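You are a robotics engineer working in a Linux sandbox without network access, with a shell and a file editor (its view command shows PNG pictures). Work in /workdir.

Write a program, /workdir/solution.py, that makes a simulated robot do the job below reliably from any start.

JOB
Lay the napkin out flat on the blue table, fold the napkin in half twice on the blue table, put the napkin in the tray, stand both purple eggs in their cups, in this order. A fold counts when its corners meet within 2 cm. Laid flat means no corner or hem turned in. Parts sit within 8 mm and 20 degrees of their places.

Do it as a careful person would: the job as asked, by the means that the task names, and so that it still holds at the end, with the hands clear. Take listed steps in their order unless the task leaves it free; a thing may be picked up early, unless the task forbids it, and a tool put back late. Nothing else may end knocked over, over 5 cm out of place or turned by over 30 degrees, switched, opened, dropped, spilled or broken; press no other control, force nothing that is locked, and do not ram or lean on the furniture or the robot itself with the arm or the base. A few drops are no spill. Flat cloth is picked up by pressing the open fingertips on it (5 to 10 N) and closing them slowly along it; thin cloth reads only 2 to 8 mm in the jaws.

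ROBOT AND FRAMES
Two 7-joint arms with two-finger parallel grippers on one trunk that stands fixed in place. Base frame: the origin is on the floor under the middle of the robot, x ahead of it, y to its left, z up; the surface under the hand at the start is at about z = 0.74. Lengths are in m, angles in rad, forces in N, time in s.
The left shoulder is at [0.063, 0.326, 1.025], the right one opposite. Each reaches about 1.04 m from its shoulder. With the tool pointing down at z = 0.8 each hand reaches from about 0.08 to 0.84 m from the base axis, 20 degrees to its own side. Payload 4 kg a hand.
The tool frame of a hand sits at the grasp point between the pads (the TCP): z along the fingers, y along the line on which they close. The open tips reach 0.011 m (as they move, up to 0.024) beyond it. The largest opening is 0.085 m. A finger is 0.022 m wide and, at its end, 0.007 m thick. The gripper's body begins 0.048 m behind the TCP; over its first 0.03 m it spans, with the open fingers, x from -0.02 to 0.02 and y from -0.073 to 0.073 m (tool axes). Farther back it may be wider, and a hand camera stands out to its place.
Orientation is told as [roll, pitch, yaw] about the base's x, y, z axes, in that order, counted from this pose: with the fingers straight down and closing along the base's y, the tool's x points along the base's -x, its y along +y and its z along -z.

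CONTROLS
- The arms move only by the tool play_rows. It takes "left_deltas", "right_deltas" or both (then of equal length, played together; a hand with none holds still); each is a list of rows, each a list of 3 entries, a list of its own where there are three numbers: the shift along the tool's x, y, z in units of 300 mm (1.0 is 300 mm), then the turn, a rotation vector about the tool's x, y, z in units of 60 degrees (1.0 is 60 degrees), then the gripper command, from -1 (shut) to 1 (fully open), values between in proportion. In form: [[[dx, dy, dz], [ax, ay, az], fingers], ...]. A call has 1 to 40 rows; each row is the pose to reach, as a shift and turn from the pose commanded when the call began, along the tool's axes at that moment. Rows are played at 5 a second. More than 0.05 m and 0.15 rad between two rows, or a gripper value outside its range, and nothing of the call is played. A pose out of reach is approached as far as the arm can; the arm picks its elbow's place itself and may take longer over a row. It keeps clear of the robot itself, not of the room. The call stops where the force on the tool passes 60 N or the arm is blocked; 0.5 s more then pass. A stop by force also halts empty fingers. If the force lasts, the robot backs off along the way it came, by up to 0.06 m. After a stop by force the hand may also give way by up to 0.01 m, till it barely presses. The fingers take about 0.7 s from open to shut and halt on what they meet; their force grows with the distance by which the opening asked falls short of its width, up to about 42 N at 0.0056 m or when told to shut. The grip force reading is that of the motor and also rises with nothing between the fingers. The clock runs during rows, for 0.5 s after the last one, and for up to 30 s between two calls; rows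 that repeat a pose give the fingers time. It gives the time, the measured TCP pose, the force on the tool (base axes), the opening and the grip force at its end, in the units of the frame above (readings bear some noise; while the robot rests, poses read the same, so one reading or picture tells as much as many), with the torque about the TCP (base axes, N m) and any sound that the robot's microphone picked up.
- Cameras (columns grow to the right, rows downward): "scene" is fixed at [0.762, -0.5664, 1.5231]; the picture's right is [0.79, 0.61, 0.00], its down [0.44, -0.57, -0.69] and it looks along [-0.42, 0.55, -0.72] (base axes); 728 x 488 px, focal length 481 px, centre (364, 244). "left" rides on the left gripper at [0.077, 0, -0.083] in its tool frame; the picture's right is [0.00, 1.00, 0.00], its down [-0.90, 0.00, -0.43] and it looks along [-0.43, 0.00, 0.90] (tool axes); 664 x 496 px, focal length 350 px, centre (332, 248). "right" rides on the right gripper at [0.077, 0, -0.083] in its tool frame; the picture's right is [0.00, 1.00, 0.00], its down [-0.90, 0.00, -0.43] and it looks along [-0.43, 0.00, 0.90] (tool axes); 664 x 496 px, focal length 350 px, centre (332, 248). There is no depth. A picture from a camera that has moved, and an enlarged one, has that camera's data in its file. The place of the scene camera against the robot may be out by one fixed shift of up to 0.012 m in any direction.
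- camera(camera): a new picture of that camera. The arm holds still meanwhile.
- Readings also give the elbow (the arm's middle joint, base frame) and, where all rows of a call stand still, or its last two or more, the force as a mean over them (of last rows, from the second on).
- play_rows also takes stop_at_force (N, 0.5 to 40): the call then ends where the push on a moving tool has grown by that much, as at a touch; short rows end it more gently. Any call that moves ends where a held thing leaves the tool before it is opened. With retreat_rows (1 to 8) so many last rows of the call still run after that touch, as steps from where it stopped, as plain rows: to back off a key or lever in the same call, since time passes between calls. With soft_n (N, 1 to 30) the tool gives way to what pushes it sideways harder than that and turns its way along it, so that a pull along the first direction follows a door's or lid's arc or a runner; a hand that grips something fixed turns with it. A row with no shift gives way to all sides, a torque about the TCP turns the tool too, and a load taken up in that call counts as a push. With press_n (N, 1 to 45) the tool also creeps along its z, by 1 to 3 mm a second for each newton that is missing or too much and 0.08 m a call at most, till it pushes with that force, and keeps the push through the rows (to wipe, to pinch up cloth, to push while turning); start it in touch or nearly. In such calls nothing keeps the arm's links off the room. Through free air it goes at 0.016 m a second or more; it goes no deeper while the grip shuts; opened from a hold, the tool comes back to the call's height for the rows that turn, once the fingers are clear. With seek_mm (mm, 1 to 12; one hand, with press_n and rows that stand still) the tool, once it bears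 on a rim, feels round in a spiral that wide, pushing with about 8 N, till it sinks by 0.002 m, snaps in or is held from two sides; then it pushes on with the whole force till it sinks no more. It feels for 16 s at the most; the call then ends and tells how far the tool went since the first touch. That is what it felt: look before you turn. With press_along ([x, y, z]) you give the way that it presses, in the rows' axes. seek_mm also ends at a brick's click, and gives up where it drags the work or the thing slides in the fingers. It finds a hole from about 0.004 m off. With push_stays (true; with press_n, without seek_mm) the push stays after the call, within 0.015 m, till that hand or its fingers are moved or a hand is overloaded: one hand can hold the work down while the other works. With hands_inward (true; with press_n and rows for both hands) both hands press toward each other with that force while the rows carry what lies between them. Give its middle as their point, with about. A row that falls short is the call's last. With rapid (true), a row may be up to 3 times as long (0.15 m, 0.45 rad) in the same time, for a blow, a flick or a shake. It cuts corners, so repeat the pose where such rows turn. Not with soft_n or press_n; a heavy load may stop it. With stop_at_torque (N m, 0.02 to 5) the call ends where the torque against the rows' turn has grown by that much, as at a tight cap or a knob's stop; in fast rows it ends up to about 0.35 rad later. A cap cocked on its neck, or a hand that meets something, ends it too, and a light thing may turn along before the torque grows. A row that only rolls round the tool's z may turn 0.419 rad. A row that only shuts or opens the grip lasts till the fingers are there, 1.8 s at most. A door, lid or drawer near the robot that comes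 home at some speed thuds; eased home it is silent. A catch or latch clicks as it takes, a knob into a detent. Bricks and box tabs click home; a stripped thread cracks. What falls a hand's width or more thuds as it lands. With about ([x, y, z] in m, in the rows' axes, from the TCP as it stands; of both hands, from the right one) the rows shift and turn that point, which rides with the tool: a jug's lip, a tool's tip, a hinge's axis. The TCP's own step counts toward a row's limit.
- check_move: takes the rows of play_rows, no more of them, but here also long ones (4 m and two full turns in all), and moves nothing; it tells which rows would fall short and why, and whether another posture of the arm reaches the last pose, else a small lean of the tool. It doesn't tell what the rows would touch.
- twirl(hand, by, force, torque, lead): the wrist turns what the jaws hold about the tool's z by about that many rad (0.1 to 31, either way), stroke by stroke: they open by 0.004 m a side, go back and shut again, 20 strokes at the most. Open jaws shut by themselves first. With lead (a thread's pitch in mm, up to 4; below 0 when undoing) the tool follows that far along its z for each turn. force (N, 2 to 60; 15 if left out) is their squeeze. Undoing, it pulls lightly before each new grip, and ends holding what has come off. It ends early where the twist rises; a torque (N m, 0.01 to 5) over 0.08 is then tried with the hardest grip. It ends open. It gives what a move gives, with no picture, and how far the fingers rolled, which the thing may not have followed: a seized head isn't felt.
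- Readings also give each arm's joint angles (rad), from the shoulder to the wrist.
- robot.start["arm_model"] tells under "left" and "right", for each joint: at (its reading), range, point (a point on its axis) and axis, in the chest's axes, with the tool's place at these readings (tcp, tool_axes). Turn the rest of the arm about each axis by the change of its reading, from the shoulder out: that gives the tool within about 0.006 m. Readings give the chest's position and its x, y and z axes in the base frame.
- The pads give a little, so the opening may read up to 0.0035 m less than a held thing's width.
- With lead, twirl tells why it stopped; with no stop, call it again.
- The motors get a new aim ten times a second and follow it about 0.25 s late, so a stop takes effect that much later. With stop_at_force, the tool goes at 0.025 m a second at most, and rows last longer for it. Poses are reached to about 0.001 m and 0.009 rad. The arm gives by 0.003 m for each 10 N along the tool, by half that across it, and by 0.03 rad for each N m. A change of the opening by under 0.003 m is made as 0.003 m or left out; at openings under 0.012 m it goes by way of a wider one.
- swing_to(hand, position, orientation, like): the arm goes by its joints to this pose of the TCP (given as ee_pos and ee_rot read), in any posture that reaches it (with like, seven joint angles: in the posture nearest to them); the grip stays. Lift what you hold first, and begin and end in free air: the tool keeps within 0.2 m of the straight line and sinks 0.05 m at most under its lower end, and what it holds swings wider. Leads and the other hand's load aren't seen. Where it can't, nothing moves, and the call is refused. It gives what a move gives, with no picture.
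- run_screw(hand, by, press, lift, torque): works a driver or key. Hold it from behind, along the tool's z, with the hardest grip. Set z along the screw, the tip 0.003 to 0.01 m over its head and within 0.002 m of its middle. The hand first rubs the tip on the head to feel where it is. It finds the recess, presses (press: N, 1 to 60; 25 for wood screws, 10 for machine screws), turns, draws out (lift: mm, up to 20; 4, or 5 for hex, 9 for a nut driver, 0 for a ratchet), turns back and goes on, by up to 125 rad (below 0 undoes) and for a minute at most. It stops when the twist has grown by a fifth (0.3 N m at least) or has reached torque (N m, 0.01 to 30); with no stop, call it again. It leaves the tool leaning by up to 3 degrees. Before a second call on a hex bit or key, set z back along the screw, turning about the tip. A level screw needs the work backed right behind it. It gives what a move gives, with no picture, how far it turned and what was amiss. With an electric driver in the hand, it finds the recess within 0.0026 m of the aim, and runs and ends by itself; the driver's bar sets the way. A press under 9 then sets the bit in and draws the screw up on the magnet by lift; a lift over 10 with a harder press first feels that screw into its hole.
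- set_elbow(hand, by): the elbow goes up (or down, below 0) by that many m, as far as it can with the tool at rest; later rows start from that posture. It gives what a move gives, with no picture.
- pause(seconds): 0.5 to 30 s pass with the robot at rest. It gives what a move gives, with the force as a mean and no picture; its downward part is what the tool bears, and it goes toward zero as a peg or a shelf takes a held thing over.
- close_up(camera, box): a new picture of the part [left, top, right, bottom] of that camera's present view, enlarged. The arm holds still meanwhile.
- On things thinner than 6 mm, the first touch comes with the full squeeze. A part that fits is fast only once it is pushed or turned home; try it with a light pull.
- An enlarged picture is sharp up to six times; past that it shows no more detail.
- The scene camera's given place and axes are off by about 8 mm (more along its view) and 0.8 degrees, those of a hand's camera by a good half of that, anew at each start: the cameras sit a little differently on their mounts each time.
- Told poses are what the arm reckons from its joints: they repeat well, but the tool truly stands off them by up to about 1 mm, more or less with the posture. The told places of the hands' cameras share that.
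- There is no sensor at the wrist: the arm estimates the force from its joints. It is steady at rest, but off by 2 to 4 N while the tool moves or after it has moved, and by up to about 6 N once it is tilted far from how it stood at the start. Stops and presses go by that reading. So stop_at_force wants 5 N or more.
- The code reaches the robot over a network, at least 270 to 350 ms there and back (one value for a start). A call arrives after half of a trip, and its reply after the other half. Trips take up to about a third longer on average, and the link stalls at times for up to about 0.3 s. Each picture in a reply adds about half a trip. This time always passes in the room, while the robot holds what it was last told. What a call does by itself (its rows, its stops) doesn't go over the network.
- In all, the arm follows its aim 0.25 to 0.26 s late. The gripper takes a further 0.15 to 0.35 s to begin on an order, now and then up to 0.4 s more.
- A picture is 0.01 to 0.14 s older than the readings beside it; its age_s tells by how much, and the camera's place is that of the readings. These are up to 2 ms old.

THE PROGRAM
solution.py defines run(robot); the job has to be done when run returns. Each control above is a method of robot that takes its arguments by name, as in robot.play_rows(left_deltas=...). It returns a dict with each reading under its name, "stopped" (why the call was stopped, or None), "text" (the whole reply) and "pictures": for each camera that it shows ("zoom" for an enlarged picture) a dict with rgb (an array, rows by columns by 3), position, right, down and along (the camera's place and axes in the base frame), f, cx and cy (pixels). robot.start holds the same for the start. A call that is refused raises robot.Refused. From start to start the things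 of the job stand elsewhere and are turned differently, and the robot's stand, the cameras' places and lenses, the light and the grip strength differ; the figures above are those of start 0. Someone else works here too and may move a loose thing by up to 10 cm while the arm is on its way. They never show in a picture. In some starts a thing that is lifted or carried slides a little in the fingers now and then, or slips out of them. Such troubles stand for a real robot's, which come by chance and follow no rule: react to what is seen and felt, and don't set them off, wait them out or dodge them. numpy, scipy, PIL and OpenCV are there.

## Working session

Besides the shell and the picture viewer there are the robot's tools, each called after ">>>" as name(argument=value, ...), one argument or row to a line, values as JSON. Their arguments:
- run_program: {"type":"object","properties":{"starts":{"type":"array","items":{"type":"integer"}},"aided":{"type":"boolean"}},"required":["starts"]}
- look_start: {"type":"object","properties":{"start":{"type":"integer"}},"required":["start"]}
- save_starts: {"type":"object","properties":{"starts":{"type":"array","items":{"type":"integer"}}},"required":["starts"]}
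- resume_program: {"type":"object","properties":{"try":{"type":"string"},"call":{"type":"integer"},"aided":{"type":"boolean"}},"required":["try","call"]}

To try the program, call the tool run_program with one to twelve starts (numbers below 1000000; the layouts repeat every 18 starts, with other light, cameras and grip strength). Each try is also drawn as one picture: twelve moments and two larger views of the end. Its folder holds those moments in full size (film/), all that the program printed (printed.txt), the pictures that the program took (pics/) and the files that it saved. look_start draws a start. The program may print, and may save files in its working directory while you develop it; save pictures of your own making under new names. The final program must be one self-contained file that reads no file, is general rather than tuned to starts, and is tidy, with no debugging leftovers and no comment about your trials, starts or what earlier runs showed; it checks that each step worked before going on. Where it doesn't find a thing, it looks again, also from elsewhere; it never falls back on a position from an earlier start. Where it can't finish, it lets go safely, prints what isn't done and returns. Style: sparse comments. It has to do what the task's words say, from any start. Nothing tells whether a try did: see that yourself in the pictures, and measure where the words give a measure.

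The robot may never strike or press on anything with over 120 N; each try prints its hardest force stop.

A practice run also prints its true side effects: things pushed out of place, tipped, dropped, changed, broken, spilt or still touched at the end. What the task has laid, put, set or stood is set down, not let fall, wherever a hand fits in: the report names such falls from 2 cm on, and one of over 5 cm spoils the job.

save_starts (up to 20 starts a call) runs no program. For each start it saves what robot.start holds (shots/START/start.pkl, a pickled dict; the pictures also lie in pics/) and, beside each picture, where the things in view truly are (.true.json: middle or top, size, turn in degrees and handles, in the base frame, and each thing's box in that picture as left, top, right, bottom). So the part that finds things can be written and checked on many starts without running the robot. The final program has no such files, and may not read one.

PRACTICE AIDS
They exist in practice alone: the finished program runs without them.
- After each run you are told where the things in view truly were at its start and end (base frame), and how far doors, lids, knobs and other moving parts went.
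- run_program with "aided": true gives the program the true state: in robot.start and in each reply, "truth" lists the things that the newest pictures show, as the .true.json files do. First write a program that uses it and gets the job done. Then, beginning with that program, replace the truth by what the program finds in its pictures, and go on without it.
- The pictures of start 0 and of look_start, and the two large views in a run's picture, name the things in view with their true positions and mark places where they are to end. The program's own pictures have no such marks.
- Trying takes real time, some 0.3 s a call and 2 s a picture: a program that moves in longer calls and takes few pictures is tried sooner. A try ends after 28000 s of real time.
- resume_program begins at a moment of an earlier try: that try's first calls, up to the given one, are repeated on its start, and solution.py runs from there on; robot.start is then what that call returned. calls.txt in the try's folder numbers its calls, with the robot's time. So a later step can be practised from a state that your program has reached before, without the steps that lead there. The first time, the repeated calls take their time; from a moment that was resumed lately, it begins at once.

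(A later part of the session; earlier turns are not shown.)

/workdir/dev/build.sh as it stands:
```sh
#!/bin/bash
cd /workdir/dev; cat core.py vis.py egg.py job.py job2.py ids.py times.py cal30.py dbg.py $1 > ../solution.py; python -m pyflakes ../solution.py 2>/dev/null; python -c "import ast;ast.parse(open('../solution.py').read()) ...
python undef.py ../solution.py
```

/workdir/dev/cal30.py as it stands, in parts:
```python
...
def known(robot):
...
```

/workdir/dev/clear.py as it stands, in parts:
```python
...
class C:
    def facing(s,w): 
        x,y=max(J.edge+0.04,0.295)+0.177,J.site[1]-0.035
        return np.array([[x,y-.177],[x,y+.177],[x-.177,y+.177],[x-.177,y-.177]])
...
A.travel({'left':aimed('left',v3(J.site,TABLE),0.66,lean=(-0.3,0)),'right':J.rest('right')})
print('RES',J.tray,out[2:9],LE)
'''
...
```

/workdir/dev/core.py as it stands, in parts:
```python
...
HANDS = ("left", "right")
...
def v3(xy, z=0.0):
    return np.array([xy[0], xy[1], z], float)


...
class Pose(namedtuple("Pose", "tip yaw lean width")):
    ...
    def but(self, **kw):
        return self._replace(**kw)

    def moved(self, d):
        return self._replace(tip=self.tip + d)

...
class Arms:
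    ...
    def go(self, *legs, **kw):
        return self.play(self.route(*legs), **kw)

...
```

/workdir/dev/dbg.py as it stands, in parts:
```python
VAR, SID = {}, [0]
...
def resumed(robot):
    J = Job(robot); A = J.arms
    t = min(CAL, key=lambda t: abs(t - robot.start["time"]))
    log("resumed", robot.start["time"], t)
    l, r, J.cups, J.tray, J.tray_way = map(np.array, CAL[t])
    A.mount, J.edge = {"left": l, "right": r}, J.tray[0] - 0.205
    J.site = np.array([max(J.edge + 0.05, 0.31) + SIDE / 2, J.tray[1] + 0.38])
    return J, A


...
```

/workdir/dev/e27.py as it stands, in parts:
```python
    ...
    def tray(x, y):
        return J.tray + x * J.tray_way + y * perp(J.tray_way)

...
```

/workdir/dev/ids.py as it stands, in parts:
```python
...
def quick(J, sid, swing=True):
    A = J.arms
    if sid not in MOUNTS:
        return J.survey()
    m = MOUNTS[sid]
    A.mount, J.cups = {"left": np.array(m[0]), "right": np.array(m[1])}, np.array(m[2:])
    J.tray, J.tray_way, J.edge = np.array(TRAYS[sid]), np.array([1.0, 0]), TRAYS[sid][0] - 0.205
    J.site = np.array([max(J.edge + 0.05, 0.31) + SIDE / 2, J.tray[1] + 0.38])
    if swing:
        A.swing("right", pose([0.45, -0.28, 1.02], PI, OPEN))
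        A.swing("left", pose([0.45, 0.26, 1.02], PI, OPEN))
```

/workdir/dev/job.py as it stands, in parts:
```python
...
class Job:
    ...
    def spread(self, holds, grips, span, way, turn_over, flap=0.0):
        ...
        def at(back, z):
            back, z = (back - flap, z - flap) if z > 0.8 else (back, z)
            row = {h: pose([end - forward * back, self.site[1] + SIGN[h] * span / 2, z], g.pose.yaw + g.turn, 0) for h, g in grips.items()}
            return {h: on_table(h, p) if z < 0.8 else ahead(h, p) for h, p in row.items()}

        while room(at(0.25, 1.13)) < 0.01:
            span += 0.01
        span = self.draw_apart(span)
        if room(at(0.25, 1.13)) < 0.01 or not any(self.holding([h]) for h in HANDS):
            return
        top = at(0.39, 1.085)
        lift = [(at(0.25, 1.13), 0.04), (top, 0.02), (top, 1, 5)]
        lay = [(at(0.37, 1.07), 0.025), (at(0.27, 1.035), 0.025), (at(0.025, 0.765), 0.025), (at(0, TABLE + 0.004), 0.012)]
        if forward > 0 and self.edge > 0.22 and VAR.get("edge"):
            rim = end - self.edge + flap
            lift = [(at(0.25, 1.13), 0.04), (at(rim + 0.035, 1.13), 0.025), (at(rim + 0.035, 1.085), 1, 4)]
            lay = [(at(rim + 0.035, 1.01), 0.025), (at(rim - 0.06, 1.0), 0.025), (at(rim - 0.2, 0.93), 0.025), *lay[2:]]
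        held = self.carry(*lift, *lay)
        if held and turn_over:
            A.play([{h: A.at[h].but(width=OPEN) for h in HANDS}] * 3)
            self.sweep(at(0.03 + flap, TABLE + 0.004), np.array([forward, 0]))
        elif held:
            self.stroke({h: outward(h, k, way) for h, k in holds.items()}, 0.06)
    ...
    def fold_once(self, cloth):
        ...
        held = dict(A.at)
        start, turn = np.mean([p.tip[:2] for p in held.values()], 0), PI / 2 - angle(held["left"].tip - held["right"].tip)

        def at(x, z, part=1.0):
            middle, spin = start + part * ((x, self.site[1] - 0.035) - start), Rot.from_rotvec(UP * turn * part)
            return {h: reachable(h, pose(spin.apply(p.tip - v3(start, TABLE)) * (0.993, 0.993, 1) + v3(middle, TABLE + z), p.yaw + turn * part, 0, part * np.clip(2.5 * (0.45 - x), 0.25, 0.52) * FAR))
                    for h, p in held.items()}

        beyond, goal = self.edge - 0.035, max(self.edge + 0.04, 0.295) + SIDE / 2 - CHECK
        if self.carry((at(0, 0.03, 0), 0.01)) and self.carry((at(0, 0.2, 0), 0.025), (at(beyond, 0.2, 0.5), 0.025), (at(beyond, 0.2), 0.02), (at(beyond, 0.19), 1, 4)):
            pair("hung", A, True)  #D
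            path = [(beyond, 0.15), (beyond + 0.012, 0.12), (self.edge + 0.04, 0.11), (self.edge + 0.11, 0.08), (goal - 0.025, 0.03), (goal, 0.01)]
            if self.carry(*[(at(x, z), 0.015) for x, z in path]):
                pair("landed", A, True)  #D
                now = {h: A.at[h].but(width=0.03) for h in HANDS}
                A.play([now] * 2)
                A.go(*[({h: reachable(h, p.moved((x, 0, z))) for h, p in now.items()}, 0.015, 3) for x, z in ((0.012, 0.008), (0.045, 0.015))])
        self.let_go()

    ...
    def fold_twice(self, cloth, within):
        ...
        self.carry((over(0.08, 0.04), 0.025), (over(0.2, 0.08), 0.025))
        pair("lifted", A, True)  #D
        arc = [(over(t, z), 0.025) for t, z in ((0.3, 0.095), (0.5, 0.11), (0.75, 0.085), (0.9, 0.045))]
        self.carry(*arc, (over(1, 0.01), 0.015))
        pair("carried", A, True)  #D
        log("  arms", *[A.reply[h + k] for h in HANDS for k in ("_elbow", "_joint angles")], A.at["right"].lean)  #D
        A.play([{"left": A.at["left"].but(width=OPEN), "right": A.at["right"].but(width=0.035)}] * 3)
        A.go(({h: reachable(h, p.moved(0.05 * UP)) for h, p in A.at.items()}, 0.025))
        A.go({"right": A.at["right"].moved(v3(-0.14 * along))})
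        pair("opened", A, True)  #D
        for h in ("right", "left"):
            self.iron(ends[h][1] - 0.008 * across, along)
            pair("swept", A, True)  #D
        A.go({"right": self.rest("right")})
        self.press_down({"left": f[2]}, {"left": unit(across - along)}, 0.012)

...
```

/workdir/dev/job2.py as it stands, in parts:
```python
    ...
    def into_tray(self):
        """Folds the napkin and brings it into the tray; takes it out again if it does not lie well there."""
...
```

```bash
cd /workdir/dev; sed -i 's/self.iron(ends\[h\]\[1\] - 0.008 \* across, along)/self.iron(ends[h][1] + SIGN[h] * 0.008 * across, along)/' job.py
cat > m10.py <<'E'


def main(robot):
    J, A, sid = known(robot)
    VAR.update(limit=260, accept=1, edge=1, short=0.078, aside=-0.004, press=9, tilt=0.03, slide=0.006, iron=sid % 2)
    J.shake_out = J.open_up = lambda *cloth: 1 / 0
    try:
        J.into_tray()
    except ZeroDivisionError:
        pass
E
./build.sh m10.py; sed -i 's/^VAR.update(short.*/VAR.update(short=0.078, aside=-0.004, press=9, tilt=0.03, slide=0.006, iron=IRON)/; s/out\[2:9\]/out[8:]/' clear.py; for i in 0 1; do sed "s/IRON/$i/" clear.py > clear2.py; python clear2.py 20 33 24; done; cat egg.py; grep -n "def known" -A14 *.py | head -30
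```

```text
undefined: {}
20 []  G['quick'](J,sid); J.arms.seen={}
                                            ~~~~~^^^^^
  File "/workdir/dev/mk.py", line 8, in __init__
    s.start=pickle.load(open(f'/workdir/shots/{n}/start.pkl','rb')); s.r=dict(s.start,stopped=None,text='')
                        ~~~~^^^^^^^^^^^^^^^^^^^^^^^^^^^^^^^^^^^^^^
FileNotFoundError: [Errno 2] No such file or directory: '/workdir/shots/20/start.pkl'

33 []  G['quick'](J,sid); J.arms.seen={}
                                            ~~~~~^^^^^
  File "/workdir/dev/mk.py", line 8, in __init__
    s.start=pickle.load(open(f'/workdir/shots/{n}/start.pkl','rb')); s.r=dict(s.start,stopped=None,text='')
                        ~~~~^^^^^^^^^^^^^^^^^^^^^^^^^^^^^^^^^^^^^^
FileNotFoundError: [Errno 2] No such file or directory: '/workdir/shots/33/start.pkl'

24 []  G['quick'](J,sid); J.arms.seen={}
                                            ~~~~~^^^^^
  File "/workdir/dev/mk.py", line 8, in __init__
    s.start=pickle.load(open(f'/workdir/shots/{n}/start.pkl','rb')); s.r=dict(s.start,stopped=None,text='')
                        ~~~~^^^^^^^^^^^^^^^^^^^^^^^^^^^^^^^^^^^^^^
FileNotFoundError: [Errno 2] No such file or directory: '/workdir/shots/24/start.pkl'

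20 []  G['quick'](J,sid); J.arms.seen={}
                                            ~~~~~^^^^^
  File "/workdir/dev/mk.py", line 8, in __init__
    s.start=pickle.load(open(f'/workdir/shots/{n}/start.pkl','rb')); s.r=dict(s.start,stopped=None,text='')
                        ~~~~^^^^^^^^^^^^^^^^^^^^^^^^^^^^^^^^^^^^^^
FileNotFoundError: [Errno 2] No such file or directory: '/workdir/shots/20/start.pkl'

33 []  G['quick'](J,sid); J.arms.seen={}
                                            ~~~~~^^^^^
  File "/workdir/dev/mk.py", line 8, in __init__
    s.start=pickle.load(open(f'/workdir/shots/{n}/start.pkl','rb')); s.r=dict(s.start,stopped=None,text='')
                        ~~~~^^^^^^^^^^^^^^^^^^^^^^^^^^^^^^^^^^^^^^
FileNotFoundError: [Errno 2] No such file or directory: '/workdir/shots/33/start.pkl'

24 []  G['quick'](J,sid); J.arms.seen={}
                                            ~~~~~^^^^^
  File "/workdir/dev/mk.py", line 8, in __init__
    s.start=pickle.load(open(f'/workdir/shots/{n}/start.pkl','rb')); s.r=dict(s.start,stopped=None,text='')
                        ~~~~^^^^^^^^^^^^^^^^^^^^^^^^^^^^^^^^^^^^^^
FileNotFoundError: [Errno 2] No such file or directory: '/workdir/shots/24/start.pkl'



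EGG_OPEN, EGG_SHUT = 0.062, 0.038
# The hand as boxes: spans along the tool's x and y, and back from the fingertips.
HAND_BOXES = (((-0.011, 0.011), (0.031, 0.039), (0.003, 0.04)), ((-0.014, 0.014), (0.031, 0.06), (0.04, 0.07)),
              ((-0.02, 0.02), (0.0, 0.07), (0.072, 0.11)), ((-0.054, 0.1), (0.0, 0.02), (0.1, 0.14)),
              ((-0.046, 0.1), (0.0, 0.046), (0.14, 0.18)), ((-0.046, 0.046), (0.0, 0.046), (0.18, 0.38)))
HAND_POINTS = np.array([(x, s * y, -z) for box in HAND_BOXES for s in (1, -1)
                        for x, y, z in itertools.product(*(np.linspace(a, b, 2 + int((b - a) / 0.014)) for a, b in box))])


class Relief:
    """The heights of what stands on the table, from points on its tops, with sloping flanks for a margin."""

    def __init__(self, tops, res=0.002):
        self.res, self.lo, self.size = res, tops.min(0)[:2] - 0.03, ((np.ptp(tops, axis=0)[:2] + 0.06) / res).astype(int)
        heights = np.full(self.size, TABLE)
        np.maximum.at(heights, self.cells(tops), tops[:, 2])
        self.heights = ndimage.grey_dilation(heights, structure=-5 * res * np.maximum(np.hypot(*np.mgrid[-8:9, -8:9]) - 1.5, 0))

    def cells(self, points):
        return tuple(np.clip(np.rint((points[:, :2] - self.lo) / self.res).astype(int), 0, self.size - 1).T)

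    def gap(self, points):
        return (points[:, 2] - self.heights[self.cells(points)]).min()


def ease(p, relief):
    """How well the right hand can take this pose, by its reach, its wrist's bend and twist and its room; below zero it cannot."""
    arm, rot = p.wrist - SHOULDER["right"], p.rot
    reach = np.linalg.norm(arm)
    if not 0.29 < reach < REACH:
        return -9
    dip = math.acos((reach ** 2 + FOREARM ** 2 - UPPER_ARM ** 2) / (2 * reach * FOREARM))
    x, y, z = Rot.from_rotvec(dip * v3(perp(unit(arm[:2])))).apply(arm / reach) @ rot
    bend, twist, gap = math.acos(z), math.atan2(y, x), relief.gap(p.tip + HAND_POINTS @ rot.T)
    if not (0.45 < bend < 1.9 and abs(twist) < 2.45 and gap > 0.001):
        return -9
    return (3 + 50 * min(gap, 0.012) - 2 * abs(reach - 0.55) - 0.5 * (bend - 1.25) ** 2 - 0.1 * twist ** 2
            - 0.6 * p.lean @ p.lean - abs(rot[2, 1]))


def egg_grips(egg, pitch, width, level=0.25):
    """Poses that close across the egg's axis, with the fingers at that angle to it."""
    side = unit(np.cross(UP, egg.axis) + (0, 1e-6, 0))
    frame = np.stack([np.cross(side, egg.axis), side, egg.axis], 1)
    for rot in frame @ Rot.from_euler("ZY", [(angle(w), pitch) for w in WAYS]).as_matrix() @ FLIP:
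        if rot[2, 2] < -0.66 and abs(rot[2, 1]) < level:
            p = pose_of(egg.middle + 0.008 * rot[:, 2], rot, width)
            yield p.but(yaw=fit_yaw("right", p.tip, p.yaw, 0, 2 * PI))


def ways_to_cup(egg, cup, relief):
    """Pairs of a grip and a pose at the cup, each with its worth; a lying egg may be left aslant there, to be taken anew."""
    goals = [(0, Egg(v3(cup, SEAT), UP))]
    if egg.axis[2] < 0.5:
        goals += [(2 * tilt, Egg(v3(cup + 0.003 * way, SEAT - 0.001), v3(way * math.sin(tilt), math.cos(tilt))))
                  for tilt in (0.8, 1.05) for way in WAYS[::2]]
    for pitch in np.arange(-7, 8) * PI / 12:
        grips = [(ease(p, relief), p) for p in egg_grips(egg, pitch, EGG_OPEN)]
        ends = [(ease(p, relief) - cost, p) for cost, goal in goals for p in egg_grips(goal, pitch, EGG_SHUT, 0.01)] if grips else []
        for (a, grip), (b, end) in itertools.product(grips, ends):
            if min(a, b) > -5:
                yield a + b - 0.1 * abs(end.yaw - grip.yaw), grip, end
cal30.py:6:def known(robot):
cal30.py-7-    J = Job(robot); A = J.arms
cal30.py-8-    sid, l, r, J.cups, J.tray, J.tray_way = map(np.array, KNOWN[min(KNOWN, key=lambda k: dist(k, robot.start["pictures"]["left"]["position"]))])
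cal30.py-9-    A.mount, J.edge = {"left": l, "right": r}, J.tray[0] - 0.195
cal30.py-10-    log("calib 0", l, r, J.cups); log("tray", J.tray, J.tray_way); log("start", sid)
cal30.py-11-    J.site = np.array([max(J.edge + 0.04, 0.31) + SIDE / 2, J.tray[1] + 0.38])
cal30.py-12-    A.swing("right", pose([0.45, -0.28, 1.02], PI, OPEN))
cal30.py-13-    A.swing("left", pose([0.45, 0.26, 1.02], PI, OPEN))
cal30.py-14-    return J, A, int(sid)
cal30.py-15-
cal30.py-16-
cal30.py:17:def known_as(robot, sid):
cal30.py-18-    J = Job(robot); A = J.arms
cal30.py-19-    _, l, r, J.cups, J.tray, J.tray_way = map(np.array, next(v for v in KNOWN.values() if v[0] == sid))
cal30.py-20-    A.mount, J.edge = {"left": l, "right": r}, J.tray[0] - 0.195
cal30.py-21-    J.site = np.array([max(J.edge + 0.04, 0.31) + SIDE / 2, J.tray[1] + 0.38])
cal30.py-22-    return J, A
--
mkcal.py:10:def known(robot):
mkcal.py-11-    J = Job(robot); A = J.arms
mkcal.py-12-    sid, l, r, J.cups, J.tray, J.tray_way = map(np.array, KNOWN[min(KNOWN, key=lambda k: dist(k, robot.start["pictures"]["left"]["position"]))])
mkcal.py-13-    A.mount, J.edge = {"left": l, "right": r}, J.tray[0] - 0.195
mkcal.py-14-    log("calib 0", l, r, J.cups); log("tray", J.tray, J.tray_way); log("start", sid)
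mkcal.py-15-    J.site = np.array([max(J.edge + 0.04, 0.31) + SIDE / 2, J.tray[1] + 0.38])
mkcal.py-16-    A.swing("right", pose([0.45, -0.28, 1.02], PI, OPEN))
mkcal.py-17-    A.swing("left", pose([0.45, 0.26, 1.02], PI, OPEN))
mkcal.py-18-    return J, A, int(sid)
mkcal.py-19-''')
```

```bash
cd /workdir/dev; python - <<'E'
s=open('cal30.py').read()
s=s.replace("J.tray[0] - 0.195","J.tray[0] - 0.205").replace("J.edge + 0.04","J.edge + 0.05")
open('cal30.py','w').write(s)
s=open('job.py').read()
def R(a,b):
    global s
    assert s.count(a)==1,a
    s=s.replace(a,b)
R('if forward > 0 and self.edge > 0.22 and VAR.get("edge"):\n            rim = end - self.edge + flap','if forward > 0 and self.edge > 0.21:\n            rim = end - self.edge - 0.01 + flap')
R('beyond, goal = self.edge - 0.035, max(self.edge + 0.04, 0.295)','beyond, goal = self.edge - 0.025, max(self.edge + 0.05, 0.295)')
R('(self.edge + 0.04, 0.11), (self.edge + 0.11, 0.08)','(self.edge + 0.05, 0.11), (self.edge + 0.12, 0.08)')
open('job.py','w').write(s)
E
./build.sh m10.py; sed -i 's/J.edge+0.04/J.edge+0.05/' clear.py;  for i in 0 1; do sed "s/IRON/$i/" clear.py > clear2.py; python clear2.py 2 15 6; done; grep -n "def quick" -A10 ids.py
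```

```text
undefined: {}
2 ['RES[0.402-0.23][(238,1,261,695),(253,22,273,671),(317,74,273,607),(342,78,273,456),(264,0,266,456),(264,0,398,456),(305,34,398,456),(306,34,411,454),(310,36,379,453),(335,74,383,411),(264,0,325,406),(264,0,312,383),(305,34,312,383),(306,34,329,381),(321,60,329,479),(525,374,262,479),(570,423,262,479),(570,423,269,479),(459,304,289,629)][0.0,-0.85]'] 
15 ['RES[0.552-0.08][(234,7,290,705),(259,19,298,679),(346,81,298,624),(360,85,298,624),(264,0,293,624),(264,0,494,624),(305,34,499,624),(306,34,509,623),(310,36,509,622),(335,74,509,557),(264,0,406,557),(264,0,406,557),(305,34,412,557),(306,34,423,556),(323,63,423,539),(496,371,370,519),(530,413,370,519),(530,413,375,519),(455,304,389,638)][0.0,-0.85]'] 
6 ['RES[0.502-0.23][(232,5,310,704),(250,17,319,681),(321,74,319,621),(342,78,319,501),(264,0,314,501),(264,0,449,501),(305,34,449,501),(306,34,461,499),(310,36,422,498),(335,74,425,461),(264,0,373,456),(264,0,362,425),(305,34,362,425),(306,34,376,423),(323,63,376,479),(520,370,312,479),(564,415,312,479),(562,415,318,479),(457,304,335,642)][0.0,-0.85]'] 
2 ['RES[0.402-0.23][(238,1,261,695),(253,22,273,671),(262,48,273,607),(273,64,273,500),(264,0,266,500),(271,0,390,500),(342,55,398,502),(343,54,404,502),(360,84,404,435),(271,0,302,435),(271,0,302,435),(342,55,312,437),(368,87,319,479),(525,374,262,479),(570,423,262,479),(570,423,269,479),(459,304,289,629)][0.0,-0.6]'] 
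15 ['RES[0.552-0.08][(234,7,290,705),(259,19,298,679),(288,61,298,677),(297,70,298,676),(270,0,293,676),(271,0,514,676),(342,55,540,678),(343,54,544,677),(360,84,544,615),(271,0,429,615),(271,0,429,615),(342,55,461,616),(368,87,465,599),(496,371,370,519),(530,413,370,519),(530,413,375,519),(455,304,389,638)][-0.04,-0.68]'] 
6 ['RES[0.502-0.23][(232,5,310,704),(250,17,319,681),(262,48,319,621),(273,64,319,542),(264,0,314,542),(271,0,442,542),(342,55,449,544),(343,54,454,543),(360,84,454,472),(271,0,353,472),(271,0,353,472),(342,55,362,474),(368,87,368,479),(520,370,312,479),(564,415,312,479),(562,415,318,479),(457,304,335,642)][0.0,-0.6]'] 
6:def quick(J, sid, swing=True):
7-    A = J.arms
8-    if sid not in MOUNTS:
9-        return J.survey()
10-    m = MOUNTS[sid]
11-    A.mount, J.cups = {"left": np.array(m[0]), "right": np.array(m[1])}, np.array(m[2:])
12-    J.tray, J.tray_way, J.edge = np.array(TRAYS[sid]), np.array([1.0, 0]), TRAYS[sid][0] - 0.205
13-    J.site = np.array([max(J.edge + 0.05, 0.31) + SIDE / 2, J.tray[1] + 0.38])
14-    if swing:
15-        A.swing("right", pose([0.45, -0.28, 1.02], PI, OPEN))
16-        A.swing("left", pose([0.45, 0.26, 1.02], PI, OPEN))
```

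```bash
cd /workdir/dev; python - <<'E'
s=open('job.py').read()
a='A.go({"right": A.at["right"].moved(v3(-0.14 * along))})'
assert a in s
s=s.replace(a,'A.go({h: A.at[h].moved(v3(along) * (0.02 if h == "left" else -0.12)).but(width=0) for h in HANDS})')
open('job.py','w').write(s)
E
./build.sh m10.py; python clear2.py 2 | cut -c1-100
```

```text
undefined: {}
2 ['RES[0.402-0.23][(238,1,261,695),(258,23,268,668),(279,66,268,618),(289,69,268,500),(271,0,261,50
```

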